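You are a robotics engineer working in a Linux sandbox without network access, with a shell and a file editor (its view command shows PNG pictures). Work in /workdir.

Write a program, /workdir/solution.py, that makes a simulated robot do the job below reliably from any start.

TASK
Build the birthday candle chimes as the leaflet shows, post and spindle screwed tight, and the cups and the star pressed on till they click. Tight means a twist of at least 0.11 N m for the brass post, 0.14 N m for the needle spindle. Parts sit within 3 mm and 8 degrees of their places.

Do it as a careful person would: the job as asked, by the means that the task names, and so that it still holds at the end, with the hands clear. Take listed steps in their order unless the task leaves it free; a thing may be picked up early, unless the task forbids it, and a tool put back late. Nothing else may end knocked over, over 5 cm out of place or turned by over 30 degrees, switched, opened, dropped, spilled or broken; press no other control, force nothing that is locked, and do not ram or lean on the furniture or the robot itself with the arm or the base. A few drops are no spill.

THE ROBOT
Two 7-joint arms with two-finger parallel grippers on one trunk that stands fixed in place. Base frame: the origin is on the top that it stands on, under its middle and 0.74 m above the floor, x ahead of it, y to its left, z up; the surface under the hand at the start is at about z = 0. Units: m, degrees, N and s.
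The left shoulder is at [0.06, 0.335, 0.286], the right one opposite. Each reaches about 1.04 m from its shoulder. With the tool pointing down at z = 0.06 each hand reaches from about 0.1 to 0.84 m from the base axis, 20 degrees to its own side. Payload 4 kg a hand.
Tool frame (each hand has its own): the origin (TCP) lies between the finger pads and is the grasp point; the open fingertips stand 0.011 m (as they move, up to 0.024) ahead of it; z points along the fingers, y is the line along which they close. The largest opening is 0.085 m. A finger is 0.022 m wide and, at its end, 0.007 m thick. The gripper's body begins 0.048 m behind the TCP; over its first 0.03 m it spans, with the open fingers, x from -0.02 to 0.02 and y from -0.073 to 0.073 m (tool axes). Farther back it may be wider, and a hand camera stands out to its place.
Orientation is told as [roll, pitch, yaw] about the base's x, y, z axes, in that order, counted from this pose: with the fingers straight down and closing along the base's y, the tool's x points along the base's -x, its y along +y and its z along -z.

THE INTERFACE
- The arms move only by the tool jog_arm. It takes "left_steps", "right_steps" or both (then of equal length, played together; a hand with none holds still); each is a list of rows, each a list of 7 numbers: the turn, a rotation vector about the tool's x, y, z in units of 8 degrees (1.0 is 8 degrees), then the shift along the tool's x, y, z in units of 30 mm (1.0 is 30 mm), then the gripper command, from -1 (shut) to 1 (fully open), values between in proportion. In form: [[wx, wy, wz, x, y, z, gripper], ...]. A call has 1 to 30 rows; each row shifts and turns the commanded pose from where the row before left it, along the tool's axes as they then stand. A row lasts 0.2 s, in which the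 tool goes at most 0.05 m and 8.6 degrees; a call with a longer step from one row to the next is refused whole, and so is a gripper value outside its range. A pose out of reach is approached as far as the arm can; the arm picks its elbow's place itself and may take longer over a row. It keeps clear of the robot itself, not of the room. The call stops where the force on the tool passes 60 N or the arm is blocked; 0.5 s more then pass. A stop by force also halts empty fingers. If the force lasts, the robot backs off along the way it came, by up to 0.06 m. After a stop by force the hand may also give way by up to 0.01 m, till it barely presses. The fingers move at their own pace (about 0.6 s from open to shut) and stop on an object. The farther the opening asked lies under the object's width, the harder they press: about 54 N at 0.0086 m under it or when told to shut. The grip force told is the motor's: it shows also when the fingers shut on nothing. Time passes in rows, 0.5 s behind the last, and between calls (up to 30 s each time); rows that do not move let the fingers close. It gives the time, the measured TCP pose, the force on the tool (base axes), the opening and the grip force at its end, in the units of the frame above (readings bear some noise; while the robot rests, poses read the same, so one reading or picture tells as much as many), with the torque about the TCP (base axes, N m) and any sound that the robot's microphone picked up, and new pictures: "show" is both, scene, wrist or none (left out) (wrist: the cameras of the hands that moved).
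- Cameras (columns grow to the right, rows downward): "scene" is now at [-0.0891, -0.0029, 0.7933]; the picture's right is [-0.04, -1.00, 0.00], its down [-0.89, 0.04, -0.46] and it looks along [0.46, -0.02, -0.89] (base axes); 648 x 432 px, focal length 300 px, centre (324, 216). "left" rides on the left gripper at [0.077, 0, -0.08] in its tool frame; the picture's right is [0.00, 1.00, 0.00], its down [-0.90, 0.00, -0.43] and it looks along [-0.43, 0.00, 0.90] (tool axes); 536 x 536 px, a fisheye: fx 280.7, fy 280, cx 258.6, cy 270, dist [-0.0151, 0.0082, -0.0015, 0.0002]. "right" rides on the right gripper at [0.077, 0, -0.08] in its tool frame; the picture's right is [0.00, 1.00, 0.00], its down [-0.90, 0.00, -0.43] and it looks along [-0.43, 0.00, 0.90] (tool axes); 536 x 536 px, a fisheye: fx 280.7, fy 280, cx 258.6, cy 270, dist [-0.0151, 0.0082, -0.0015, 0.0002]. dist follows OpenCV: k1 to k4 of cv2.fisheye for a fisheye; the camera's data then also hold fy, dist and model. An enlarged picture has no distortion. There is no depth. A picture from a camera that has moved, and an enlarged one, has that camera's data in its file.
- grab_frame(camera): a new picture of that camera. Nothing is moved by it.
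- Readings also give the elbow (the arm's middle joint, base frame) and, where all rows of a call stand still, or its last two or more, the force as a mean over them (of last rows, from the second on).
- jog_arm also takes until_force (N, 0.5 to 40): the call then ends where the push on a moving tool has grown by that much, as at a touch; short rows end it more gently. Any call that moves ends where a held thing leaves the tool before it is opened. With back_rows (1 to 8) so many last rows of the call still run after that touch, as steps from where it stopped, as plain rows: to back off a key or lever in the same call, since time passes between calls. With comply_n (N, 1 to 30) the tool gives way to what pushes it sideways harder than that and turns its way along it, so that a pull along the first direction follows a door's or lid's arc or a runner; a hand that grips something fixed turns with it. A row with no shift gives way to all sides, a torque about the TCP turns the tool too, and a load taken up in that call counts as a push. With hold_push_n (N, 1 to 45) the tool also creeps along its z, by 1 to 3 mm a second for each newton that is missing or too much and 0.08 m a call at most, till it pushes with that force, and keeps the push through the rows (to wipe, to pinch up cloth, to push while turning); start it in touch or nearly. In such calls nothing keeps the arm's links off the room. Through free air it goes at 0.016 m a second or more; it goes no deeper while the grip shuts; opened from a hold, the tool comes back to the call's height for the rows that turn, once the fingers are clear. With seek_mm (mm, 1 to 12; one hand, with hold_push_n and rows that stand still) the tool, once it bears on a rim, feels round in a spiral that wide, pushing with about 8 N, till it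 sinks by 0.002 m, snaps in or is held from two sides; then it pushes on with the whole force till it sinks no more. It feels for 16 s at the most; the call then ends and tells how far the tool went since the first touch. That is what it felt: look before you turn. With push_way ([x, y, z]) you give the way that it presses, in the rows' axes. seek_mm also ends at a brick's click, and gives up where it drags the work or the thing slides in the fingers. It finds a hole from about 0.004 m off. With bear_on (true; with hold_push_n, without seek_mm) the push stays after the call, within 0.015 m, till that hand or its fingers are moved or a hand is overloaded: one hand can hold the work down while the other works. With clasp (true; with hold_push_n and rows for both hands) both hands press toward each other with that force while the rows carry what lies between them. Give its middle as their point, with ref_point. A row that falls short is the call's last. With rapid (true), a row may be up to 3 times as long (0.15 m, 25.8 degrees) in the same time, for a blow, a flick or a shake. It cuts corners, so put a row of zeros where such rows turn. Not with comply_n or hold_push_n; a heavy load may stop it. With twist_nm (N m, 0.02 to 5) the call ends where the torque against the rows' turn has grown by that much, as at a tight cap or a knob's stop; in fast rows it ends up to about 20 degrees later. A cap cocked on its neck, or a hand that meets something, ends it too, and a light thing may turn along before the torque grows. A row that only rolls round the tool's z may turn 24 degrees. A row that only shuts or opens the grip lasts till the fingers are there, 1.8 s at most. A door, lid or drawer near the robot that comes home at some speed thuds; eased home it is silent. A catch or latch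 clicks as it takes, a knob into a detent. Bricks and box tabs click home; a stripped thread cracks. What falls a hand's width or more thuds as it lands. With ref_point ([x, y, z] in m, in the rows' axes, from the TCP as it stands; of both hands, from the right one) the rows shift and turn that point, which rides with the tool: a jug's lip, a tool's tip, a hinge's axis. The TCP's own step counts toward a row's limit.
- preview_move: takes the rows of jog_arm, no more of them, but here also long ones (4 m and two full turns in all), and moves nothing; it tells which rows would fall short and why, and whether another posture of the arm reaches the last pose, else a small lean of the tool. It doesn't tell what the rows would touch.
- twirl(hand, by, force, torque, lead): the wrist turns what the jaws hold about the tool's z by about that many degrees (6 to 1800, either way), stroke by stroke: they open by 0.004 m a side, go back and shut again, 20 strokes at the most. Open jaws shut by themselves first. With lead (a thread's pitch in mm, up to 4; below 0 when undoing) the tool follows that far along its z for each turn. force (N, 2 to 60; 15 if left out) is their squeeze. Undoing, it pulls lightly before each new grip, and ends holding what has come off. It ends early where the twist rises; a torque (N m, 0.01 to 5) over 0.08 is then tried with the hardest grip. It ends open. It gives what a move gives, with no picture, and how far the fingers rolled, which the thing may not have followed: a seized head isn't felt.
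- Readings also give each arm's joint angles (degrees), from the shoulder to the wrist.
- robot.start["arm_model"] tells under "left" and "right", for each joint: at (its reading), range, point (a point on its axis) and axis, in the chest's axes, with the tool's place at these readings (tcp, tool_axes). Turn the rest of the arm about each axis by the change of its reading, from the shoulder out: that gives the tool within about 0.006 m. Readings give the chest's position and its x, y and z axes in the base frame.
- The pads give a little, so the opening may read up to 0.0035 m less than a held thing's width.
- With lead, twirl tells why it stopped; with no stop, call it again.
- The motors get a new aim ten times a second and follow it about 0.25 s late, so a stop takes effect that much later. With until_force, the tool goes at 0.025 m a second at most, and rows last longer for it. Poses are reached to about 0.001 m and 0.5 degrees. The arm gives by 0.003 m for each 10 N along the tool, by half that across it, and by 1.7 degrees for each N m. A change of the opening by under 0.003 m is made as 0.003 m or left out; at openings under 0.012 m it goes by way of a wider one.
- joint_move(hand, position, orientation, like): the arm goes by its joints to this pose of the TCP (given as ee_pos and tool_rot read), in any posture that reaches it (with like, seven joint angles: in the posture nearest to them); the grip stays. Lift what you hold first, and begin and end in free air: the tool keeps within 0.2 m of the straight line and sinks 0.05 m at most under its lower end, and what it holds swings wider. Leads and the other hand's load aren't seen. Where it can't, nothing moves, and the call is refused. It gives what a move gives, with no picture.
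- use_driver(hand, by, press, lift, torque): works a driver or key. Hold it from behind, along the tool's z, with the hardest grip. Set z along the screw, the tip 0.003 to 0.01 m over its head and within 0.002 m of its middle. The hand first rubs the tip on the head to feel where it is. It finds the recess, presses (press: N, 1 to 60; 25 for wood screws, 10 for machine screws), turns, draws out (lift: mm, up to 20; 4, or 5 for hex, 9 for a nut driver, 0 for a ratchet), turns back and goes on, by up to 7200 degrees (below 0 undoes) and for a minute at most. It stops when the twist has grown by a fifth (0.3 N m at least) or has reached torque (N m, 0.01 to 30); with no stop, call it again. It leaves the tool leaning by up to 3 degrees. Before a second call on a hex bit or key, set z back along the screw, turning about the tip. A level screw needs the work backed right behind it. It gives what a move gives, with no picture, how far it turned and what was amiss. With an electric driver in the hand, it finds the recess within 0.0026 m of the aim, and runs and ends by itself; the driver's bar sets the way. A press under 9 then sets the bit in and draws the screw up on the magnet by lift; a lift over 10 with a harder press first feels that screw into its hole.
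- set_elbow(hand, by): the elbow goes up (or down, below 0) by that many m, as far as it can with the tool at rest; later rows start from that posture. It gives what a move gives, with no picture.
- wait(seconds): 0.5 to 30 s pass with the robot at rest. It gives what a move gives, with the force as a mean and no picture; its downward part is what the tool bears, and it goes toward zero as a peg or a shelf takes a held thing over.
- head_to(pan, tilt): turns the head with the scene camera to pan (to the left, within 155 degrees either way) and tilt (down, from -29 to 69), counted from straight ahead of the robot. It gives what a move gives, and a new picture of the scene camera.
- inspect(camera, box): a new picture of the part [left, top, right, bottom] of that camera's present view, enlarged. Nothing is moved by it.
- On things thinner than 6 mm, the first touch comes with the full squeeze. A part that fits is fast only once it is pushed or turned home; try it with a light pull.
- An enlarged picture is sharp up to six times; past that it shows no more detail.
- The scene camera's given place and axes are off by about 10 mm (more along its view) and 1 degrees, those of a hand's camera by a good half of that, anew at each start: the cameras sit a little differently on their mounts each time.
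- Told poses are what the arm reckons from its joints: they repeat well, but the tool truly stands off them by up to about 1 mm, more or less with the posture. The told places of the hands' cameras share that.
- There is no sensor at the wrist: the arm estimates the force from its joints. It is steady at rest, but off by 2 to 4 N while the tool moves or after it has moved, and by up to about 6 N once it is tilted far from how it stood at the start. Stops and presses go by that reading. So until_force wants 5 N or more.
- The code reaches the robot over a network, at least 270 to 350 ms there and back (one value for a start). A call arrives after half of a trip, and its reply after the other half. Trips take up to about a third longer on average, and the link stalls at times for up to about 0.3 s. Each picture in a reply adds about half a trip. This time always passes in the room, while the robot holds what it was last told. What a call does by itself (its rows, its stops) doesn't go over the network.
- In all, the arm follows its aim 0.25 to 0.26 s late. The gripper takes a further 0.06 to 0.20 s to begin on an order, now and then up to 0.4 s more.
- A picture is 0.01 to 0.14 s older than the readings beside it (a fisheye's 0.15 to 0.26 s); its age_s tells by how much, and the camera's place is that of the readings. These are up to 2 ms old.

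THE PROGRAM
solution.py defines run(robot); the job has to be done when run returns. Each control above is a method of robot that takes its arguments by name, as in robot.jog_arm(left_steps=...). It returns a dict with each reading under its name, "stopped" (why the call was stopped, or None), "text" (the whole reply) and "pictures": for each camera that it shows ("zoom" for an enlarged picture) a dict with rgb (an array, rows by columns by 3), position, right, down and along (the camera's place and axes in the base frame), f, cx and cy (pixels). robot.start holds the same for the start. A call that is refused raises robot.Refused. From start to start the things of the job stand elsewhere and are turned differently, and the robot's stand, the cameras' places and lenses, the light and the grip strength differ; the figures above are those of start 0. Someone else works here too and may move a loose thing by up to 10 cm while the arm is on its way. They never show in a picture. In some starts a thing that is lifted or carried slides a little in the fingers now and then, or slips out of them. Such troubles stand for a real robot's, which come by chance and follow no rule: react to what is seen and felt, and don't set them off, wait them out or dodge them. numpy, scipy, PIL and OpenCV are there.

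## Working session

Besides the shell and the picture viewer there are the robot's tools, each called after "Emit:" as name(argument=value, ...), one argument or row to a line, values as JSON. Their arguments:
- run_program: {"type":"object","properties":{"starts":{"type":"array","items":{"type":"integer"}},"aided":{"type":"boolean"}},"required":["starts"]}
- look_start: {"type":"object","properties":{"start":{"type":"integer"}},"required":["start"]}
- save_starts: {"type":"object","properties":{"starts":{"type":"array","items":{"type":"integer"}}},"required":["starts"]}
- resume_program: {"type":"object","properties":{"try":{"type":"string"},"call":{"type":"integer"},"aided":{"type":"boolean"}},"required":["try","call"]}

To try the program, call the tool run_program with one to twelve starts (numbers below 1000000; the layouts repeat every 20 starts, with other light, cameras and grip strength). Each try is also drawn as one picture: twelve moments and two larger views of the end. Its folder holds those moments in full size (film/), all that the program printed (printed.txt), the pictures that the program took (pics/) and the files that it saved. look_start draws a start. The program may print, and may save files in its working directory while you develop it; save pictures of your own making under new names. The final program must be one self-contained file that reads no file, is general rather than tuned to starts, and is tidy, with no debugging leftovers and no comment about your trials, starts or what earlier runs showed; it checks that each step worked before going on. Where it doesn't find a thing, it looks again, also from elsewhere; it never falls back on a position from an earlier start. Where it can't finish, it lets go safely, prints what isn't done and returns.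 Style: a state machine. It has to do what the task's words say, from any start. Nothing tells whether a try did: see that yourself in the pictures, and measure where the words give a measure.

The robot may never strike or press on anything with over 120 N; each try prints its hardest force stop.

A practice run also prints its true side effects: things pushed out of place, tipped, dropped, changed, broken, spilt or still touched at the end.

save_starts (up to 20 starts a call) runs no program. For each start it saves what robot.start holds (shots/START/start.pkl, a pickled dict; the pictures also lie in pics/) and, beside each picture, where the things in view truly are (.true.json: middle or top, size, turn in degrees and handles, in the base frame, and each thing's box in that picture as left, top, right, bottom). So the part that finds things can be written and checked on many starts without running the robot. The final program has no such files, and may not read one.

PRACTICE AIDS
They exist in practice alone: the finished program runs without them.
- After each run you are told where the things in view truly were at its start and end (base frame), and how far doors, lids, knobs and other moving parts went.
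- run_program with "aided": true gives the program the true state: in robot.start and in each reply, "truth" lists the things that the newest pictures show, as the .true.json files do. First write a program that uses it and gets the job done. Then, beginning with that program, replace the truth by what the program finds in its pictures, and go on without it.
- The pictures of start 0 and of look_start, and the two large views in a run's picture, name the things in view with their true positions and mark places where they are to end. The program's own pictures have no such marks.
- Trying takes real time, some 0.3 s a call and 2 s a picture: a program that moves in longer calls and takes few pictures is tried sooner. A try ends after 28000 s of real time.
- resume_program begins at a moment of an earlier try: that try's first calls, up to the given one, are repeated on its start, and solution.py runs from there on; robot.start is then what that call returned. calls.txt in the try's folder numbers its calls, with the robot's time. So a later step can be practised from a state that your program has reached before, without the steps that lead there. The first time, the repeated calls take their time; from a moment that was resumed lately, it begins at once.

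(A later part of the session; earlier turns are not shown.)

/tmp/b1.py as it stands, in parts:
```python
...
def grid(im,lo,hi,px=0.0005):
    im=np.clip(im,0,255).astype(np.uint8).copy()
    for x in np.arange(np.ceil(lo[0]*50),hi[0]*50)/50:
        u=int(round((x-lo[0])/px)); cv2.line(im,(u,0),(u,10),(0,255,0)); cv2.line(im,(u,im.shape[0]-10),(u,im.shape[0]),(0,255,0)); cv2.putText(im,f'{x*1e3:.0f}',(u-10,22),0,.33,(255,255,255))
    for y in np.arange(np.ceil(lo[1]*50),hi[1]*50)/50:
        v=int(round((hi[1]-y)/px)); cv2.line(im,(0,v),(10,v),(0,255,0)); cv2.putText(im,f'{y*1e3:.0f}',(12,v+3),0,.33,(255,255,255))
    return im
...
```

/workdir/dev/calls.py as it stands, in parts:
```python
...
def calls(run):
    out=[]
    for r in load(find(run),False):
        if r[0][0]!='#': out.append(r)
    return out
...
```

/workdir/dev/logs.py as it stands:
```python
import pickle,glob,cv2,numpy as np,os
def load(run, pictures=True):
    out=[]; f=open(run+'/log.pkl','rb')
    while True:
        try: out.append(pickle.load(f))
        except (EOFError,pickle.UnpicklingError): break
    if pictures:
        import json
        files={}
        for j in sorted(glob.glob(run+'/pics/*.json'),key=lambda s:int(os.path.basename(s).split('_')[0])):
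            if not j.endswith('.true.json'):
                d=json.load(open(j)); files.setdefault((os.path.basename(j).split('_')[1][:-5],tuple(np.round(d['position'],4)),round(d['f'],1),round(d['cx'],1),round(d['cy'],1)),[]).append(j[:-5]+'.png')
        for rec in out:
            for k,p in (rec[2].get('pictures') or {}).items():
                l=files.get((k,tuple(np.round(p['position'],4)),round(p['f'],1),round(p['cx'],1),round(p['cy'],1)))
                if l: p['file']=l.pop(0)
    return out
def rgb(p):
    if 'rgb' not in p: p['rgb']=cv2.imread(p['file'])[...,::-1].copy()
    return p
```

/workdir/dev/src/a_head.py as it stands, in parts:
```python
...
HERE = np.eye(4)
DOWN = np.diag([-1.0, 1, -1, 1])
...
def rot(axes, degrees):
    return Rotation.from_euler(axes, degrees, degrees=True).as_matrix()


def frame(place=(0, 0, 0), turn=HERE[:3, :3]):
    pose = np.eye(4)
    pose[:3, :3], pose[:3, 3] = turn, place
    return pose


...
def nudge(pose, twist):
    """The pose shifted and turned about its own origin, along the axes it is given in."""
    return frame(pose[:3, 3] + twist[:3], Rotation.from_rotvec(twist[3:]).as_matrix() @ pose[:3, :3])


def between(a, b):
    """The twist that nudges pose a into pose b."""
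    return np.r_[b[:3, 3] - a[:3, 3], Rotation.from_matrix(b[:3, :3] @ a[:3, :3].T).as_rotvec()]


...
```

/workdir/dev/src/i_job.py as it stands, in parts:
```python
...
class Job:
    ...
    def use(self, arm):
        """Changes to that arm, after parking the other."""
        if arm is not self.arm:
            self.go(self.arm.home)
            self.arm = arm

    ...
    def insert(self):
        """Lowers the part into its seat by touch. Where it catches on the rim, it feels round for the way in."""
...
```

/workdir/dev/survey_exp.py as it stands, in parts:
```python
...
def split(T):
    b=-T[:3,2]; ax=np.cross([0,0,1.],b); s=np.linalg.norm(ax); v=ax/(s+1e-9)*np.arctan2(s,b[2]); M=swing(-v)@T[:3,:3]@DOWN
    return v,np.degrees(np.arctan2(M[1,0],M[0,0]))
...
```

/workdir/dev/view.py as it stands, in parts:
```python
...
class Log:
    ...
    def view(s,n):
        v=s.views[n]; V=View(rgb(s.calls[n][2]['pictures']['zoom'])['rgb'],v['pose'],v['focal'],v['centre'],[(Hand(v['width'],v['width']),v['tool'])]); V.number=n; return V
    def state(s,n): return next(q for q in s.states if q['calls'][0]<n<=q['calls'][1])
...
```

View /tmp/o.png

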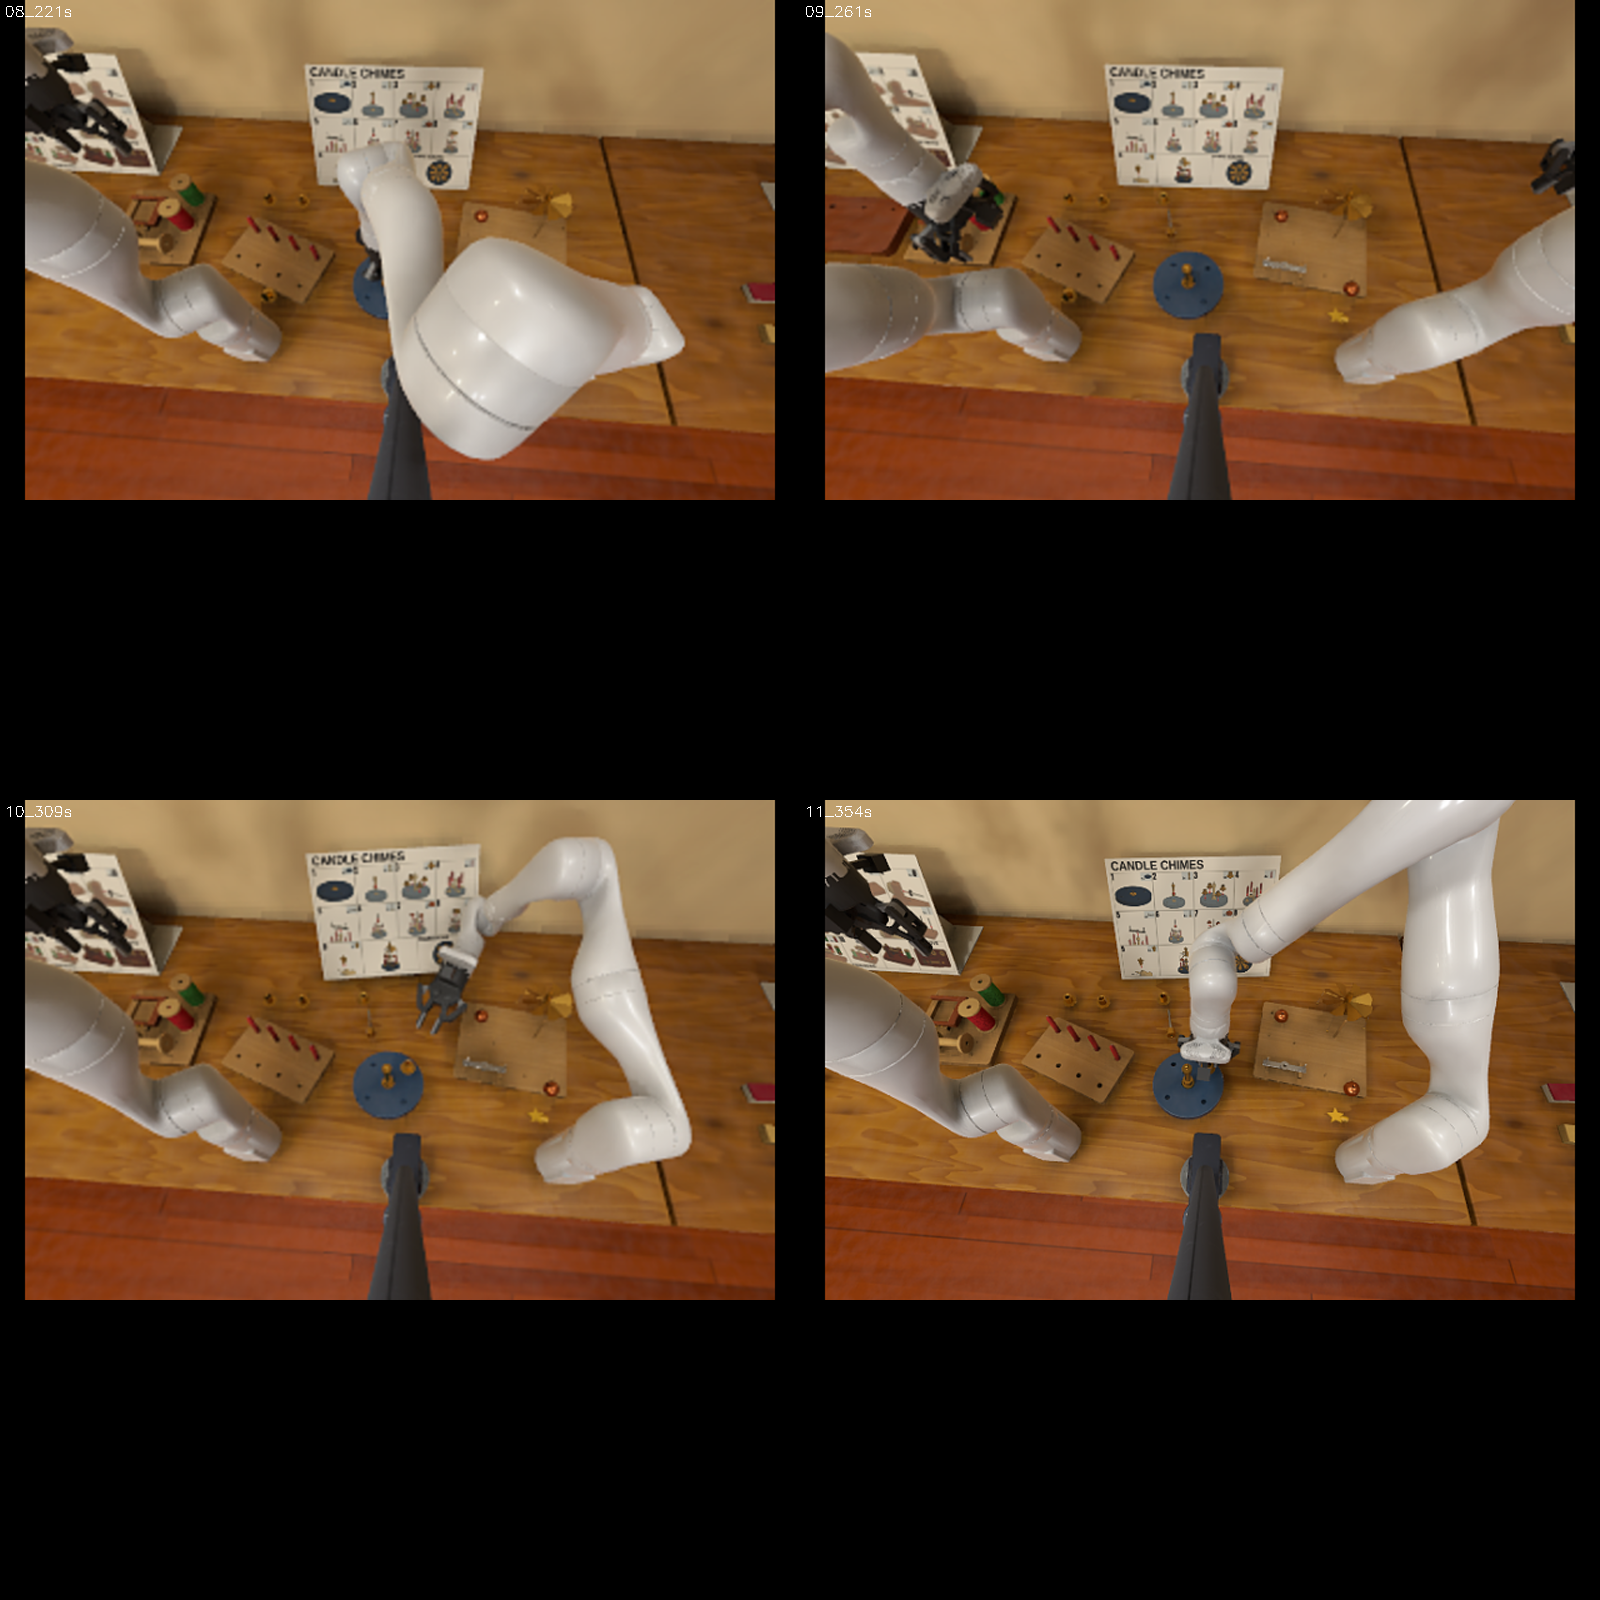

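```bash
cd /workdir; python3 dev/calls.py 020_start0 230 252 | grep -v -e inspect -e preview| cut -c1-200;  python3 dev/calls.py 020_start0 449 462 | grep -v -e inspect -e preview| cut -c1-200; python3 dev/calls.py 020_start0 646 666 | grep -v -e inspect -e preview| cut -c1-200; python3 dev/calls.py 020_start0 239 239 t | tail -1;  python3 dev/calls.py 020_start0 460 460 t | tail -1
```

```text
231 jog_arm l 17r d=[250.6 254.3 -89.6] w=[2.6 -33.6 -41.6] g14.0  t451 p=[272.2 78.3 179.8] r=[0.4 -30.0 140.4] F=[1.7 0.3 0.6] Tz=-0.06 w20.0/29
233 jog_arm l 7r d=[50.8 -0.6 87.9] w=[0.0 0.0 0.0] g14.0  t454 p=[273.3 78.3 78.5] r=[0.4 -29.9 141.0] F=[1.6 2.0 1.4] Tz=0.13 w20.0/28
236 jog_arm l 2r d=[4.2 1.4 11.4] w=[0.3 -0.0 -0.2] g14.0  t457 p=[271.0 78.0 66.0] r=[-0.4 -29.8 141.3] F=[2.4 0.1 -0.2] Tz=0.02 w20.0/28
237 jog_arm l 1r d=[-0.7 -0.2 -0.2] w=[-0.4 -0.1 0.1] g14.0  t458 p=[271.0 78.6 66.4] r=[0.0 -30.2 141.2] F=[1.2 -0.6 -1.3] Tz=-0.13 w20.0/28
238 jog_arm l 10r d=[7.4 0.2 12.9] w=[-0.0 0.3 0.0] g14.0 {until_force: 6} t461 p=[271.5 78.6 58.8] r=[0.1 -29.5 141.0] F=[5.5 0.2 1.5] Tz=-0.05 w20.0/27 STOP stopped in row 7 (left hand): the force o
239 jog_arm l 5r d=[0.0 0.0 0.0] w=[0.0 0.0 0.0] g14.0 {hold_push_n: 8 seek_mm: 3} t478 p=[272.3 77.6 55.8] r=[1.1 -30.5 141.5] F=[4.0 8.3 7.0] Tz=0.18 w19.6/28
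240 jog_arm l 1r d=[0.0 0.0 0.0] w=[0.0 0.0 0.0] g28.6  t480 p=[272.2 77.5 55.8] r=[1.0 -30.5 141.4] F=[1.9 4.0 0.8] Tz=0.24 w28.8/0
241 jog_arm l 3r d=[-0.0 -0.0 -35.0] w=[-0.0 -0.0 -0.0] g28.6  t482 p=[285.6 66.0 84.1] r=[1.5 -30.2 141.8] F=[3.7 3.3 0.2] Tz=0.21 w28.8/0
243 jog_arm l 1r d=[0.0 0.0 0.0] w=[0.0 0.0 0.0] g29.0  t484 p=[285.3 65.9 83.9] r=[1.5 -30.2 141.7] F=[3.7 3.2 0.2] Tz=0.2 w28.8/0
245 jog_arm l 17r d=[-61.8 6.0 18.3] w=[15.9 24.3 61.2] g29.0  t489 p=[263.1 83.7 86.9] r=[0.3 -0.1 80.9] F=[3.0 -0.5 1.5] Tz=-0.09 w28.8/0
247 jog_arm l 15r d=[-0.7 -0.2 34.9] w=[0.3 0.1 0.0] g29.0 {until_force: 8} t494 p=[263.0 84.8 51.6] r=[0.3 -0.1 80.9] F=[3.2 0.9 2.3] Tz=0.01 w28.8/0
248 jog_arm l 1r d=[0.0 0.0 0.0] w=[0.0 0.0 0.0] g10.0  t495 p=[263.0 84.6 52.0] r=[-0.2 -0.1 80.9] F=[3.9 1.5 2.7] Tz=-0.05 w19.6/48
249 jog_arm l 5r d=[0.0 0.0 0.0] w=[0.0 0.0 0.0] g10.0 {hold_push_n: 12} t497 p=[263.3 84.4 51.9] r=[-0.2 -0.1 80.9] F=[3.2 2.9 10.4] Tz=-0.04 w19.6/48
250 jog_arm l 5r d=[0.0 0.0 0.0] w=[0.0 0.0 0.0] g10.0 {hold_push_n: 22} t499 p=[263.4 84.8 50.7] r=[-0.1 0.0 80.9] F=[1.8 4.2 22.2] Tz=-0.05 w19.6/47 heard: snap
251 jog_arm l 1r d=[0.0 0.0 0.0] w=[0.0 0.0 0.0] g28.6  t501 p=[263.3 84.8 50.6] r=[-0.1 0.0 80.9] F=[3.9 1.4 3.1] Tz=-0.04 w28.4/0
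252 jog_arm l 3r d=[0.0 0.0 -35.0] w=[-0.0 -0.0 0.0] g28.6  t502 p=[262.9 85.1 79.5] r=[-0.1 0.0 80.9] F=[1.2 0.2 -0.9] Tz=-0.13 w28.4/0
449 jog_arm l 5r d=[-17.6 -0.1 -24.3] w=[-0.0 0.0 0.0] g15.4  t852 p=[226.7 -441.8 59.1] r=[-0.2 -36.0 -109.5] F=[0.2 0.5 1.0] Tz=0.04 w21.6/31
451 jog_arm l 30r d=[-172.5 -147.9 -302.3] w=[-3.2 -20.8 175.8] g15.4  t859 p=[252.2 -36.0 200.9] r=[39.4 39.7 78.5] F=[2.4 1.6 -0.5] Tz=-0.06 w21.6/31
452 jog_arm l 8r d=[-65.3 80.5 -2.1] w=[-6.6 4.4 40.7] g15.4  t862 p=[231.0 56.9 175.3] r=[0.3 59.9 20.5] F=[-0.2 2.1 0.3] Tz=0.11 w21.6/31
454 jog_arm l 2r d=[-15.0 -0.0 8.7] w=[0.0 -0.0 -0.0] g15.4  t864 p=[231.4 56.7 157.4] r=[0.3 60.0 20.6] F=[0.0 1.6 1.3] Tz=0.02 w21.6/31
457 jog_arm l 2r d=[-10.1 -1.0 5.1] w=[0.1 -0.7 0.2] g15.4  t867 p=[231.5 56.4 146.4] r=[-0.1 59.4 20.3] F=[1.1 2.7 0.1] Tz=0.22 w21.6/31
458 jog_arm l 1r d=[-0.6 -0.7 -0.4] w=[-0.0 -0.1 0.0] g15.4  t868 p=[232.4 55.3 146.4] r=[-0.1 59.4 20.2] F=[1.0 2.8 0.5] Tz=0.26 w21.6/31
459 jog_arm l 7r d=[-8.9 0.7 5.1] w=[0.1 -0.1 -0.0] g15.4 {until_force: 6} t870 p=[231.7 56.3 138.0] r=[-0.5 59.1 19.8] F=[-1.2 2.5 2.9] Tz=0.24 w21.6/31 STOP stopped in row 7 (left hand): the force o
460 jog_arm l 5r d=[0.0 0.0 0.0] w=[0.0 0.0 0.0] g15.4 {hold_push_n: 8 seek_mm: 3} t876 p=[231.8 56.1 137.9] r=[-0.7 59.4 18.5] F=[-1.8 1.1 2.2] Tz=0.21 w21.6/31 STOP stopped in row 5 (left hand): it 
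461 jog_arm l 1r d=[0.0 0.0 0.0] w=[0.0 0.0 0.0] g30.6  t878 p=[231.8 56.1 137.8] r=[-0.7 59.4 18.5] F=[-1.2 1.3 1.6] Tz=0.2 w30.8/0
462 jog_arm l 3r d=[-0.0 -0.0 -35.0] w=[0.0 -0.0 -0.0] g30.6  t879 p=[260.6 66.2 156.0] r=[-0.7 59.3 18.5] F=[-0.3 0.8 -0.1] Tz=0.1 w30.8/0
646 jog_arm r 26r d=[-22.7 -51.8 73.8] w=[37.8 15.8 -134.3] g19.0  t1274 p=[232.0 35.7 264.6] r=[-0.2 51.9 -45.8] F=[-0.2 -2.5 0.5] Tz=-0.16 w23.6/18
647 jog_arm r 1r d=[-7.8 0.0 6.1] w=[0.0 0.0 -0.0] g19.0  t1275 p=[231.8 35.6 255.0] r=[-0.2 51.9 -45.8] F=[0.0 -2.6 0.3] Tz=-0.18 w23.6/18
650 jog_arm r 2r d=[-10.2 -3.9 7.1] w=[-7.1 0.3 5.9] g19.0  t1278 p=[229.9 32.3 242.5] r=[-0.6 52.1 -55.2] F=[-1.2 -1.9 0.5] Tz=-0.3 w23.6/18
651 jog_arm r 1r d=[0.3 -0.3 0.3] w=[-0.0 0.1 0.1] g19.0  t1279 p=[229.8 32.4 242.6] r=[-0.6 52.1 -55.1] F=[-0.9 -1.6 0.6] Tz=-0.24 w23.6/18
652 jog_arm r 10r d=[-10.9 -0.2 8.8] w=[-0.1 0.1 0.1] g19.0 {until_force: 6} t1283 p=[229.5 32.8 232.4] r=[-0.3 52.3 -54.9] F=[0.3 -1.4 0.8] Tz=-0.03 w23.6/18 STOP stopped in row 10 (right hand): the 
653 jog_arm r 1r d=[0.0 0.0 0.0] w=[0.0 0.0 0.0] g32.6  t1284 p=[229.5 32.8 232.3] r=[-0.3 52.3 -55.0] F=[0.2 -1.3 0.0] Tz=-0.05 w32.4/0
654 jog_arm r 3r d=[0.0 0.0 -35.0] w=[0.0 -0.0 0.0] g32.6  t1285 p=[245.7 9.0 253.8] r=[-0.2 52.3 -55.0] F=[-1.3 0.4 1.7] Tz=-0.16 w32.4/0
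656 jog_arm r 1r d=[0.0 0.0 0.0] w=[0.0 0.0 0.0] g20.6  t1288 p=[245.3 9.3 253.5] r=[-0.3 52.3 -55.0] F=[-1.2 0.5 1.8] Tz=-0.14 w20.4/0
658 jog_arm r 20r d=[62.3 -2.9 11.1] w=[-33.6 -33.2 90.0] g20.6  t1294 p=[217.0 50.8 294.9] r=[0.0 -0.3 -144.9] F=[-0.7 2.2 -1.6] Tz=0.06 w20.4/0
660 jog_arm r 15r d=[-1.1 -0.2 34.9] w=[-0.0 0.3 -0.7] g20.6 {until_force: 8} t1299 p=[215.8 51.0 259.6] r=[0.3 0.1 -144.4] F=[0.2 2.2 -1.8] Tz=0.14 w20.4/0
661 jog_arm r 1r d=[0.0 0.0 0.0] w=[0.0 0.0 0.0] g0.0  t1300 p=[215.8 51.0 259.8] r=[0.2 0.1 -144.4] F=[0.1 2.4 -1.6] Tz=0.14 w6.0/53
662 jog_arm r 5r d=[0.0 0.0 0.0] w=[0.0 0.0 0.0] g0.0 {hold_push_n: 12} t1302 p=[216.1 51.4 258.3] r=[-0.1 0.4 -144.4] F=[-1.2 1.1 11.4] Tz=0.08 w6.0/53 heard: snap
663 jog_arm r 1r d=[0.0 -0.0 -0.5] w=[0.0 0.0 -0.0] g0.0  t1303 p=[216.2 51.5 258.4] r=[-0.3 0.5 -144.3] F=[-1.6 -0.1 11.9] Tz=0.07 w6.0/53
664 jog_arm r 1r d=[0.0 0.0 0.0] w=[0.0 0.0 -8.3] g0.0  t1304 p=[216.4 51.6 258.4] r=[-0.3 0.6 -136.1] F=[-0.6 1.2 13.3] Tz=-0.09 w6.0/53
665 jog_arm r 1r d=[0.0 0.0 0.0] w=[0.0 0.0 0.0] g15.0  t1307 p=[216.1 51.4 258.5] r=[-0.2 0.4 -136.0] F=[0.3 3.6 -0.9] Tz=-0.04 w14.8/0
666 jog_arm r 3r d=[-0.0 -0.0 -35.0] w=[0.0 -0.0 -0.0] g15.0  t1308 p=[215.7 50.2 287.0] r=[0.1 0.1 -136.0] F=[-0.4 2.8 -1.0] Tz=-0.03 w14.8/0
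     the left tool went since the first touch: [0.0006, -0.0004, -0.001]
     the left tool went since the first touch: [0.0001, -0.0002, -0.0001] | stopped in row 5 (left hand): it sank and bears again, or is held from two sides; the commanded pose is now the measured one
```

```bash
cd /workdir; cat > /tmp/s.py <<'E'
exec(open('/workdir/dev/view.py').read().split("if __name__")[0])
from calls import calls
def pose(r,h): return frame(r[h+'_ee_pos'],rot('xyz',r[h+'_tool_rot']))@DOWN
def walk(p,rows):
    for r in rows: p=p@nudge(HERE,np.r_[np.array(r[3:6])*0.03,np.radians(r[:3])*8])
    return p
C=calls('020_start0'); m={h:pose(C[0][2],h) for h in('left','right')}; c=dict(m)
for n,(name,args,r,*_) in enumerate(C[:135]):
    if name!='jog_arm': continue
    h='left' if 'left_steps' in args else 'right'; rows=args[h+'_steps']; c0=c[h]; c[h]=walk(c[h],rows); m[h]=pose(r,h)
    e=between(c[h],m[h]); d=between(c0,c[h])
    if n<100: print(n,h[0],len(rows),'d',np.round(d[:3]*1e3,1),'e',np.round(e[:3]*1e3,1),np.round(np.degrees(e[3:]),1),'STOP'*bool(r['stopped']))
    if r['stopped']: c[h]=m[h]
E
python3 /tmp/s.py
```

```text
2 l 25 d [-216.2   32.2   64.7] e [-0.3  0.2  0.8] [ 0.1 -0.1 -0.1] 
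4 r 25 d [-90.7  43.6   2.5] e [ 0.1  0.  -0.5] [ 0.   0.  -0.2] 
10 r 9 d [ -26.3   25.6 -116.9] e [ 0.3 -0.3 -0.7] [-0.2  0.1 -0.1] 
13 r 13 d [-67.7   4.    4.1] e [-0.4 -0.3 -0.2] [ 0.  -0.  -0.1] 
16 r 9 d [ 27.7  -3.7 -75.5] e [-0.1  0.4 -0.4] [0.1 0.1 0.1] 
19 r 15 d [-51.3  36.8  71.1] e [0.4 0.4 0.3] [ 0.1 -0.1 -0.1] 
22 r 25 d [ 135.7 -612.6  127.3] e [-2.5 -0.2 -0.5] [-0.1 -0.2 -0.2] 
24 l 25 d [-128.4 -522.5 -127.5] e [-1.1  0.1  0.5] [-0.1  0.  -0.2] 
27 l 13 d [47.8 51.2  3.7] e [-0.1  0.8  0.1] [-0.3 -0.2 -0.1] 
30 l 9 d [-20.9 -16.9 -74.9] e [-0.6 -0.1  0. ] [ 0.1  0.  -0.1] 
33 l 14 d [59.8 17.6 70.8] e [0.2 0.7 0.6] [ 0.1  0.  -0.1] 
36 l 9 d [ 24.2  80.1 117.2] e [0.3 0.7 0.9] [-0.   0.3  0.2] 
42 l 9 d [  1.2 319.8  -0. ] e [-0.2  0.9  0.4] [-0.   0.1 -0. ] 
48 l 5 d [16.4 69.8 10.4] e [0.8 0.8 0.9] [-0.  -0.1 -0.2] 
50 r 5 d [-15.9  70.2  -9.4] e [-2.  -0.3 -0.1] [ 0.1 -0.3 -0.2] 
56 r 9 d [ -1.4 320.1  -0.9] e [-0.3  0.2 -0.2] [-0.1  0.1 -0.3] 
62 r 5 d [-13.5  18.4 -90. ] e [-1.   0.3  0.1] [ 0.2  0.1 -0.4] 
68 r 1 d [0. 0. 0.] e [-0.8  0.2  0.2] [ 0.2  0.1 -0.4] 
70 r 9 d [  77.1   -1.  -107.9] e [ 0.1 -0.5 -0.1] [-0.2  0.2 -0.1] 
72 r 15 d [ -1.8   0.4 -34.8] e [-0.2 -0.1 -0.6] [-0.   0.1 -0.2] 
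73 r 1 d [0. 0. 0.] e [-0.1 -0.  -0.4] [ 0.1  0.  -0.2] 
74 r 5 d [-0.  0. 30.] e [-0.5 -0.2 -0.2] [ 0.1  0.  -0.2] 
76 r 12 d [-129.5  191.8   43.3] e [0.2 0.4 0.2] [ 0.2  0.1 -0.2] 
78 r 3 d [  0.   -0.1 -33.1] e [-0.1  0.4 -0.5] [ 0.1  0.  -0.2] 
81 r 2 d [ -0.5  -0.6 -12. ] e [ 0.8  0.  -0.9] [ 0.1 -0.2 -0.2] 
82 r 1 d [-0.9  0.3  0.4] e [ 0.4  0.2 -0. ] [ 0.1  0.2 -0.3] 
83 r 12 d [  0.5  -0.2 -16.9] e [0.4 0.3 5.1] [ 0.1 -0.1 -0.4] STOP
84 r 1 d [0. 0. 0.] e [0. 0. 0.] [0. 0. 0.] 
85 r 3 d [-0.  -0.3 35. ] e [-0.8 -0.   0.1] [0. 0. 0.] 
87 r 1 d [0. 0. 0.] e [-0.9 -0.  -0.3] [0. 0. 0.] 
89 r 5 d [1.3 0.3 5.8] e [-0.1  0.5 -0.5] [0.  0.  0.2] 
91 r 15 d [ -0.8  -0.4 -34.8] e [-0.8 -0.3 -0.7] [0.  0.  0.4] 
92 r 9 d [0. 0. 0.] e [-0.3  0.2  0.1] [-0.2  0.1  0.6] 
93 r 1 d [ 0.2  0.2 -0.8] e [-0.5  0.2 -0.1] [ 0.  -0.   0.4] 
94 r 1 d [0. 0. 0.] e [-0.6  0.1 -0. ] [ 0.  -0.   0.4] 
95 r 13 d [ 0.  0. -1.] e [-0.6 -0.3 -0.5] [-0. -0.  0.] 
96 r 1 d [0. 0. 0.] e [-0.6  0.7 -0.2] [-0.  -0.   0.5] 
97 r 10 d [0. 0. 0.] e [-0.4  0.1 -0.2] [-0.   0.   0.4] 
98 r 1 d [0.  0.1 0.7] e [-0.5 -0.1  0.1] [0.1 0.  0.2] 
99 r 1 d [0. 0. 0.] e [-0.3  0.1 -0. ] [ 0.2 -0.   0.2] 
```

```bash
cd /workdir; cat > /tmp/s.py <<'E'
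exec(open('/workdir/dev/view.py').read().split("if __name__")[0])
from calls import calls
def pose(r,h): return frame(r[h+'_ee_pos'],rot('xyz',r[h+'_tool_rot']))@DOWN
def walk(p,rows):
    for r in rows: p=p@nudge(HERE,np.r_[np.array(r[3:6])*0.03,np.radians(r[:3])*8])
    return p
D={}
for s in (0,1,3,5,6,7,8):
    L=Log(f'020_start{s}'); C=L.calls; m={h:pose(C[0][2],h) for h in('left','right')}; c=dict(m); ep={h:np.zeros(6) for h in m}; good={h:True for h in m}
    for n,(name,args,r) in enumerate(C):
        if name=='joint_move': h=args['hand']; m[h]=c[h]=pose(r,h); good[h]=False
        if name!='jog_arm' or 'refused' in r: continue
        h='left' if 'left_steps' in args else 'right'; rows=args[h+'_steps']; c0=c[h]; c[h]=walk(c[h],rows); m[h]=pose(r,h)
        e=between(c[h],m[h]); d=between(c0,c[h]); st=L.state(n)['name']
        if r['stopped'] or 'hold_push_n' in args or norm(e[:3])>0.004: c[h]=m[h]; good[h]=False; continue
        k=None
        if st=='insert' and d[2]<-0.014 : k='1 down'
        elif st=='insert' and len(rows)==2 and d[2]<-0.005: k='2 settle'
        elif st=='insert' and len(rows)==1 and norm(d[:3])>1e-5: k='3 correct'
        elif 'until_force' in args: k='4 reach in'
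        elif len(rows)>8 and st in('carry','approach'): k='0 travel'
        if k: D.setdefault(k,[]).append(np.r_[e[:3],ep[h][:3],d[:3],e[3:],ep[h][3:]]*1e3)
        ep[h]=e
for k in sorted(D):
    a=np.array(D[k]); e,p,d=a[:,:2],a[:,3:5],a[:,6:8]
    print(k,len(a),'mean',a[:,:3].mean(0),'rms e %.2f'%np.sqrt((e**2).sum(1).mean()),'rms e-ep %.2f'%np.sqrt(((e-p)**2).sum(1).mean()),'rms e-ep/2 %.2f'%np.sqrt(((e-p/2)**2).sum(1).mean()),'slope %.2f'%((e*p).sum()/(p*p).sum()),'max %.1f'%norm(e,axis=1).max(),'rot %.2f %.2f'%(np.degrees(np.sqrt((a[:,9:12]**2).sum(1).mean())/1e3),np.degrees(np.sqrt(((a[:,9:12]-a[:,12:15])**2).sum(1).mean())/1e3)))
E
python3 /tmp/s.py
```

```text
0 travel 143 mean [-0.163 -0.052  0.081] rms e 1.12 rms e-ep 1.36 rms e-ep/2 1.10 slope 0.29 max 3.5 rot 0.35 0.35
1 down 68 mean [0.002 0.046 0.103] rms e 0.94 rms e-ep 0.82 rms e-ep/2 0.70 slope 0.59 max 2.8 rot 0.32 0.22
2 settle 67 mean [-0.051 -0.071 -0.071] rms e 1.07 rms e-ep 0.60 rms e-ep/2 0.73 slope 0.95 max 2.7 rot 0.33 0.26
3 correct 60 mean [ 0.011 -0.01  -0.002] rms e 0.94 rms e-ep 0.72 rms e-ep/2 0.64 slope 0.66 max 2.6 rot 0.36 0.28
4 reach in 121 mean [-0.016 -0.028 -0.207] rms e 1.01 rms e-ep 0.69 rms e-ep/2 0.69 slope 0.75 max 2.8 rot 0.39 0.32
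```

```bash
cd /workdir; grep -n -B6 -A3 TROUBLE runs/020_start8/trace.txt | cut -c1-130 | sed -n '1,12p;30,70p'; cat runs/020_start11/trace.txt | head -3
```

```text
12-  152 #86  r screw    post     cpu 0.5 pos0.83 -> TIGHTEN
13-  226 #117 r tighten  post     cpu 0.9 pos0.83 -> CHOOSE
14-  250 #133 l choose   cup      cpu 0.1  -> FIND
15-  255 #135 l find     cup      cpu 2.7 cup0.57 cup0.73 cup0.73 cup0.73 cup0.74 cup0.73 cup0.73 -> PLAN
16-  260 #140 r plan     cup      cpu 1.6 cost 0.8 -> APPROACH
17-  270 #144 r approach cup      cpu 1.6 cup0.57 cup0.56 cup0.55 cup0.86 -> PICK
18:  280 #149 r pick     cup      cpu 0.0  -> TROUBLE the cup has left the fingers
19-  289 #152 r recover  cup      cpu 0.0  -> CHOOSE
20-  292 #154 l choose   cup      cpu 0.1  -> FIND
21-  301 #157 l find     cup      cpu 2.5 cup0.64 cup0.73 cup0.73 cup0.73 cup0.73 cup0.73 cup0.73 -> PLAN
--
23-  318 #166 r approach cup      cpu 1.5 cup0.73 cup0.71 cup0.61 cup0.78 -> PICK
41-  467 #245 r recover  cup      cpu 0.0  -> CHOOSE
42-  470 #247 l choose   cup      cpu 0.1  -> FIND
43-  477 #249 l find     cup      cpu 2.4 cup0.61 cup0.74 cup0.74 cup0.74 cup0.75 cup0.75 cup0.74 -> PLAN
--
45-  482 #256 l approach cup      cpu 1.9 cup0.78 cup0.77 cup0.52 cup0.83 -> PICK
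46-  492 #260 l pick     cup      cpu 0.0  -> CARRY
47-  501 #263 l carry    cup      cpu 0.3 bas0.76 -> INSERT
48-  505 #266 l insert   cup      cpu 0.6 cup0.79 cup0.79 bas0.74 -> CHECK
49-  517 #274 l check    cup      cpu 0.3 cup0.83 -> CHOOSE
50-  517 #275 l choose   cup      cpu 0.0  -> PRESS
51:  517 #275 l press    cup      cpu 0.5 cup0.82 -> TROUBLE the fingers closed to 10 mm instead of 20 mm
52-  528 #281 l recover  cup      cpu 0.0  -> CHOOSE
53-  531 #283 l choose   cup      cpu 0.0  -> PRESS
54:  531 #283 l press    cup      cpu 0.5 cup0.82 -> TROUBLE the fingers closed to 10 mm instead of 20 mm
    0 #0   r calibrate         cpu 3.4 bas0.89 bas0.35 bas0.70 bas0.20 bas0.80 bas0.31 -> TROUBLE the base is not to be seen
   26 #20  r recover           cpu 0.0  -> CALIBRATE
   31 #21  r calibrate         cpu 2.1 bas0.88 bas0.34 bas0.76 bas0.24 bas0.80 bas0.31 -> TROUBLE the base is not to be seen
```

```bash
cd /workdir; python3 dev/calls.py 020_start8 146 153 | grep -v -e inspect -e preview| cut -c1-200; python3 dev/calls.py 020_start8 266 289 | grep -v -e inspect -e preview| cut -c1-200; python3 dev/view.py 020_start8 /tmp/o.png 148 149 269 275 279 286;  python3 dev/view.py 020_start11 /tmp/o2.png 1 20
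```

```text
147 jog_arm r 30r d=[838.8 -565.5 400.5] w=[11.0 6.8 -113.8] g29.0  t279 p=[208.4 362.3 76.5] r=[-0.2 15.3 -66.2] F=[-2.0 0.6 -0.6] Tz=0.0 w31.0/0
148 jog_arm r 1r d=[-0.0 -0.0 0.0] w=[-0.0 0.0 -0.0] g29.0  t280 p=[208.5 362.5 75.8] r=[-0.2 15.3 -66.2] F=[-2.1 0.7 0.0] Tz=0.06 w31.0/0
150 jog_arm r 15r d=[1.4 0.2 35.8] w=[-0.2 -0.3 0.1] g29.0 {until_force: 8} t286 p=[203.7 372.6 41.6] r=[0.3 15.0 -66.1] F=[-0.9 0.3 1.0] Tz=-0.04 w31.0/0
151 jog_arm r 1r d=[0.0 0.0 0.0] w=[0.0 0.0 0.0] g14.0  t288 p=[204.0 372.3 42.1] r=[0.3 15.0 -66.1] F=[-0.7 0.4 1.0] Tz=-0.11 w20.2/19
152 jog_arm r 5r d=[7.8 0.2 -29.0] w=[0.0 -0.0 0.0] g14.0  t289 p=[203.7 372.3 67.2] r=[0.2 15.0 -66.1] F=[-1.1 0.1 -0.4] Tz=-0.28 w14.0/0 STOP stopped in row 5 (right hand): the held thing left the t
153 wait r {seconds: 1} t291 p=[203.7 372.4 67.2] r=[0.2 15.0 -66.1] F=[-1.2 0.2 -0.2] Tz=-0.27 w14.0/0
267 jog_arm l 7r d=[-0.4 0.2 100.7] w=[-0.0 0.0 0.0] g14.0  t508 p=[302.4 85.2 75.7] r=[-0.1 0.2 -169.1] F=[-1.7 0.3 1.2] Tz=0.03 w19.4/20
270 jog_arm l 2r d=[0.5 1.0 11.7] w=[-0.2 -0.3 -0.0] g14.0  t511 p=[303.4 84.6 63.8] r=[0.1 -0.1 -168.8] F=[-2.0 -0.3 1.3] Tz=-0.01 w19.4/19
271 jog_arm l 1r d=[-0.3 0.2 -0.2] w=[-0.0 -0.0 0.3] g14.0  t512 p=[303.5 84.6 63.9] r=[0.1 0.0 -169.3] F=[-1.0 -0.5 0.9] Tz=0.04 w19.4/19
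272 jog_arm l 10r d=[-0.4 0.1 14.9] w=[-0.0 -0.1 -0.2] g14.0 {until_force: 6} t514 p=[303.9 84.9 55.3] r=[0.1 0.0 -169.3] F=[-1.1 1.2 3.2] Tz=0.08 w19.4/19 STOP stopped in row 8 (left hand): the force
273 jog_arm l 1r d=[0.0 0.0 0.0] w=[0.0 0.0 0.0] g28.4  t516 p=[303.1 85.0 55.3] r=[0.1 0.0 -169.3] F=[0.8 -0.3 1.7] Tz=-0.04 w28.8/0
274 jog_arm l 3r d=[-0.0 -0.0 -35.0] w=[-0.0 -0.0 0.0] g28.4  t517 p=[303.4 84.4 90.6] r=[0.1 0.1 -169.3] F=[0.0 -0.5 0.6] Tz=-0.03 w28.8/0
276 jog_arm l 1r d=[0.0 0.0 0.0] w=[0.0 0.0 0.0] g29.0  t519 p=[303.2 84.2 90.2] r=[0.1 0.0 -169.3] F=[0.1 -0.6 0.5] Tz=-0.04 w28.8/0
278 jog_arm l 13r d=[-0.1 -0.1 3.2] w=[0.1 0.0 -56.5] g29.0  t523 p=[303.5 83.8 86.9] r=[-0.1 -0.3 -112.4] F=[-0.6 -1.0 1.2] Tz=-0.05 w28.8/0
280 jog_arm l 15r d=[0.9 -0.2 34.9] w=[-0.1 0.3 0.4] g29.0 {until_force: 8} t526 p=[304.6 87.0 72.9] r=[-0.1 -0.3 -112.9] F=[0.2 1.6 2.4] Tz=0.1 w28.8/0
281 jog_arm l 1r d=[0.0 0.0 0.0] w=[0.0 0.0 0.0] g10.0  t528 p=[304.7 86.9 73.0] r=[-0.1 -0.3 -112.9] F=[0.2 1.6 2.3] Tz=0.09 w10.1/0
282 wait r {seconds: 1} t529 p=[299.6 -550.5 338.8] r=[-0.1 -0.1 -179.9] F=[-1.3 -0.3 0.3] Tz=-0.27 w28.8/0
283 jog_arm l 3r d=[0.0 0.0 -35.0] w=[0.0 -0.0 -0.0] g10.0  t531 p=[304.8 86.9 108.1] r=[0.0 -0.3 -112.9] F=[-0.2 -0.1 -0.3] Tz=-0.13 w10.1/0
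284 jog_arm l 1r d=[0.0 0.0 0.0] w=[0.0 0.0 0.0] g29.0  t532 p=[304.6 86.8 107.8] r=[-0.1 -0.3 -112.9] F=[0.0 0.0 -0.5] Tz=-0.13 w28.8/0
286 jog_arm l 4r d=[-2.3 -0.1 20.8] w=[-0.1 0.3 -0.1] g29.0  t534 p=[303.8 84.1 86.3] r=[-0.1 0.0 -112.9] F=[-1.7 2.9 1.8] Tz=-0.02 w28.8/0
288 jog_arm l 14r d=[0.5 -0.3 34.3] w=[-0.1 -0.0 -0.1] g29.0 {until_force: 8} t537 p=[305.1 86.9 73.0] r=[-0.1 0.0 -112.8] F=[-0.4 0.1 3.2] Tz=-0.22 w28.8/0
289 jog_arm l 1r d=[0.0 0.0 0.0] w=[0.0 0.0 0.0] g10.0  t539 p=[305.1 86.9 73.0] r=[-0.1 0.0 -112.8] F=[-0.4 0.1 3.5] Tz=-0.22 w10.1/0Traceback (most recent call last):
  File "/workdir/dev/view.py", line 29, in <module>
    mont([L.picture(n) for n in ns],sys.argv[2],min(len(ns),4 if len(ns)>6 else 3),400 if len(ns)>6 else 500)
          ~~~~~~~~~^^^
  File "/workdir/dev/view.py", line 22, in picture
    v=s.view(n); im=v.rgb[...,::-1].copy(); best={}
  File "/workdir/dev/view.py", line 14, in view
    v=s.views[n]; V=View(rgb(s.calls[n][2]['pictures']['zoom'])['rgb'],v['pose'],v['focal'],v['centre'],[(Hand(v['width'],v['width']),v['tool'])]); V.number=n; return V
      ~~~~~~~^^^
KeyError: 148
```

```bash
cd /workdir; python3 dev/calls.py 020_start8 280 280 t | tail -1; python3 - <<'E'
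import sys; sys.path.insert(0,'/workdir/dev')
from calls import calls
C=calls('020_start8')
for n in (274,278,280,283,286,288): r=C[n][2]; print(n,r['left_joint angles'],r['left_elbow'],r['left_ee_pos'])
print(C[280][2]['text'][-900:])
E
python3 dev/view.py 020_start11 /tmp/o2.png 1 20
```

```text
     
274 [173.6, -59.3, 95.3, 124.5, 66.4, 69.1, -123.0] [0.4179, 0.358, 0.5059] [0.3034, 0.0844, 0.0906]
278 [175.3, -50.0, 106.0, 124.5, 60.7, 57.2, -172.8] [0.3782, 0.3431, 0.561] [0.3035, 0.0838, 0.0869]
280 [175.2, -53.2, 105.8, 125.5, 64.7, 58.0, -175.2] [0.393, 0.3448, 0.5429] [0.3046, 0.087, 0.0729]
283 [172.5, -49.8, 100.8, 123.5, 58.4, 61.3, -171.0] [0.376, 0.3581, 0.5621] [0.3048, 0.0869, 0.1081]
286 [175.3, -50.9, 105.2, 124.4, 61.4, 58.4, -173.1] [0.3831, 0.343, 0.5559] [0.3038, 0.0841, 0.0863]
288 [175.4, -53.5, 105.6, 125.3, 64.9, 58.7, -175.6] [0.395, 0.343, 0.5408] [0.3051, 0.0869, 0.073]
]
left_tool_rot: [-0.1, -0.3, -112.9]
left_contact_force: [0.2, 1.6, 2.4]
left_ft_torque: [-0.02, -0.12, 0.1]
left_width: 0.0288
left_finger_force: 0.1
left_joint angles: [175.2, -53.2, 105.8, 125.5, 64.7, 58.0, -175.2]
left_elbow: [0.393, 0.3448, 0.5429]
left hand out of reach, approached as far as the arm can: row 8 (row 8: joint 1, 7 at its end (1 is at the shoulder); short by 0.004 m and 0.0 degrees)
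right_ee_pos: [0.2996, -0.5505, 0.3388]
right_tool_rot: [-0.1, -0.1, -179.9]
right_contact_force: [-1.4, -0.2, 0.3]
right_ft_torque: [0.01, -0.11, -0.25]
right_width: 0.0288
right_finger_force: 0.0
right_joint angles: [25.1, 2.3, 71.8, 99.8, -2.2, 79.6, 47.2]
right_elbow: [0.0849, -0.3291, 0.706]
left joints allow a turn about the tool's z of: [360.0, 0.0]
chest position: [0.0001, 0.0001, 0.2856]
chest axes: [[1.0, 0.0, 0.0], [0.0, 1.0, 0.0], [0.0, 0.0, 1.0]]
head pan, tilt: [-5.4, 61.9]
```

```bash
cd /workdir; cat > /tmp/s.py <<'E'
exec(open('/workdir/dev/view.py').read().split("if __name__")[0])
import matplotlib; matplotlib.use('agg'); import matplotlib.pyplot as plt
fig,ax=plt.subplots(6,2,figsize=(16,12))
for i,s in enumerate((0,1,5,6,7,8)):
    L=Log(f'020_start{s}')
    for k,h in enumerate(('left','right')):
        a=np.array([[n,*r[h+'_joint angles']] for n,(name,args,r) in enumerate(L.calls) if h+'_joint angles' in r])
        for j in (1,2,3,5,7): ax[i,k].plot(a[:,0],a[:,j],label=f'j{j}',lw=1 if j!=7 else 0.3)
        ax[i,k].set_title(f'{s} {h}',fontsize=8); ax[i,k].grid()
ax[0,0].legend(); plt.tight_layout(); plt.savefig('/tmp/o.png',dpi=90)
for h in('left','right'): print([j['range'] for j in L.calls[0][2]['arm_model'][h]['joints']] if 'joints' in L.calls[0][2]['arm_model'][h] else L.calls[0][2]['arm_model'][h])
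E
python3 /tmp/s.py
```

```text
Traceback (most recent call last):
  File "/tmp/s.py", line 2, in <module>
    import matplotlib; matplotlib.use('agg'); import matplotlib.pyplot as plt
    ^^^^^^^^^^^^^^^^^
ModuleNotFoundError: No module named 'matplotlib'
```

```bash
cd /workdir; cat > /tmp/s.py <<'E'
exec(open('/workdir/dev/view.py').read().split("if __name__")[0])
im=np.full((6*190,1500,3),255,np.uint8); cols={1:(0,0,255),2:(0,160,0),3:(255,0,0),5:(0,160,200),7:(200,200,200)}
for i,s in enumerate((0,1,5,6,7,8)):
    L=Log(f'020_start{s}')
    for k,h in enumerate(('left','right')):
        a=np.array([[n,*r[h+'_joint angles']] for n,(name,args,r) in enumerate(L.calls) if h+'_joint angles' in r])
        cv2.rectangle(im,(k*750,i*190+5),(k*750+740,i*190+185),(0,0,0)); cv2.line(im,(k*750,i*190+95),(k*750+740,i*190+95),(0,0,0))
        for j in (7,1,2,3,5): cv2.polylines(im,[np.int32(np.c_[k*750+a[:,0],i*190+95-a[:,j]/2])],False,cols[j])
        cv2.putText(im,f'{s} {h}',(k*750+3,i*190+20),0,0.5,(0,0,0))
cv2.imwrite('/tmp/o.png',im)
m=L.calls[0][2]['arm_model']
for h in('left','right'): print(m[h])
E
python3 /tmp/s.py
```

```text
{'at': [36.34, 26.59, 70.97, 88.15, -25.22, 83.18, -144.24], 'range': [[-175.0, 175.0], [-126.0, 126.0], [-175.0, 175.0], [2.0, 145.0], [-175.0, 175.0], [-117.0, 117.0], [-175.0, 175.0]], 'point': [[0.06, 0.33, -0.1283], [0.0632, 0.3343, 0.0], [0.1428, 0.2837, 0.1882], [0.2218, 0.223, 0.3736], [0.3929, 0.339, 0.3465], [0.4784, 0.4003, 0.3341], [0.4788, 0.4003, 0.1667]], 'axis': [[0.0, 0.0, -1.0], [0.5926, 0.8055, 0.0], [0.3605, -0.2652, 0.8942], [-0.4878, 0.7636, 0.4231], [0.8063, 0.5799, -0.117], [-0.5839, 0.8119, 0.0], [0.0015, 0.0011, -1.0]], 'slides': [False, False, False, False, False, False, False], 'tcp': [0.479, 0.4005, 0.0246], 'tool_axes':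 [[-1.0, 0.0007, -0.0015], [0.0007, 1.0, 0.0011], [0.0015, 0.0011, -1.0]]}
{'at': [39.37, 19.48, -6.39, 87.91, 2.21, 72.75, 133.98], 'range': [[-175.0, 175.0], [-126.0, 126.0], [-175.0, 175.0], [2.0, 145.0], [-175.0, 175.0], [-117.0, 117.0], [-175.0, 175.0]], 'point': [[0.06, -0.33, -0.1283], [0.0634, -0.3342, 0.0], [0.1217, -0.2946, 0.1984], [0.1714, -0.2456, 0.3969], [0.305, -0.0978, 0.3353], [0.3751, -0.0249, 0.3039], [0.3749, -0.0247, 0.1364]], 'axis': [[0.0, 0.0, 1.0], [-0.6343, 0.7731, 0.0], [-0.2578, -0.2115, -0.9427], [-0.7115, 0.7017, 0.0371], [-0.6627, -0.6876, 0.2968], [-0.72, 0.694, 0.0004], [0.0005, -0.0001, 1.0]], 'slides': [False, False, False, False, False, False, False], 'tcp': [0.3748, -0.0247, -0.0056], 'tool_axes': [[-1.0, -0.0005, 0.0005], [-0.0005, 1.0, 0.0001], [-0.0005, 0.0001, -1.0]]}
```

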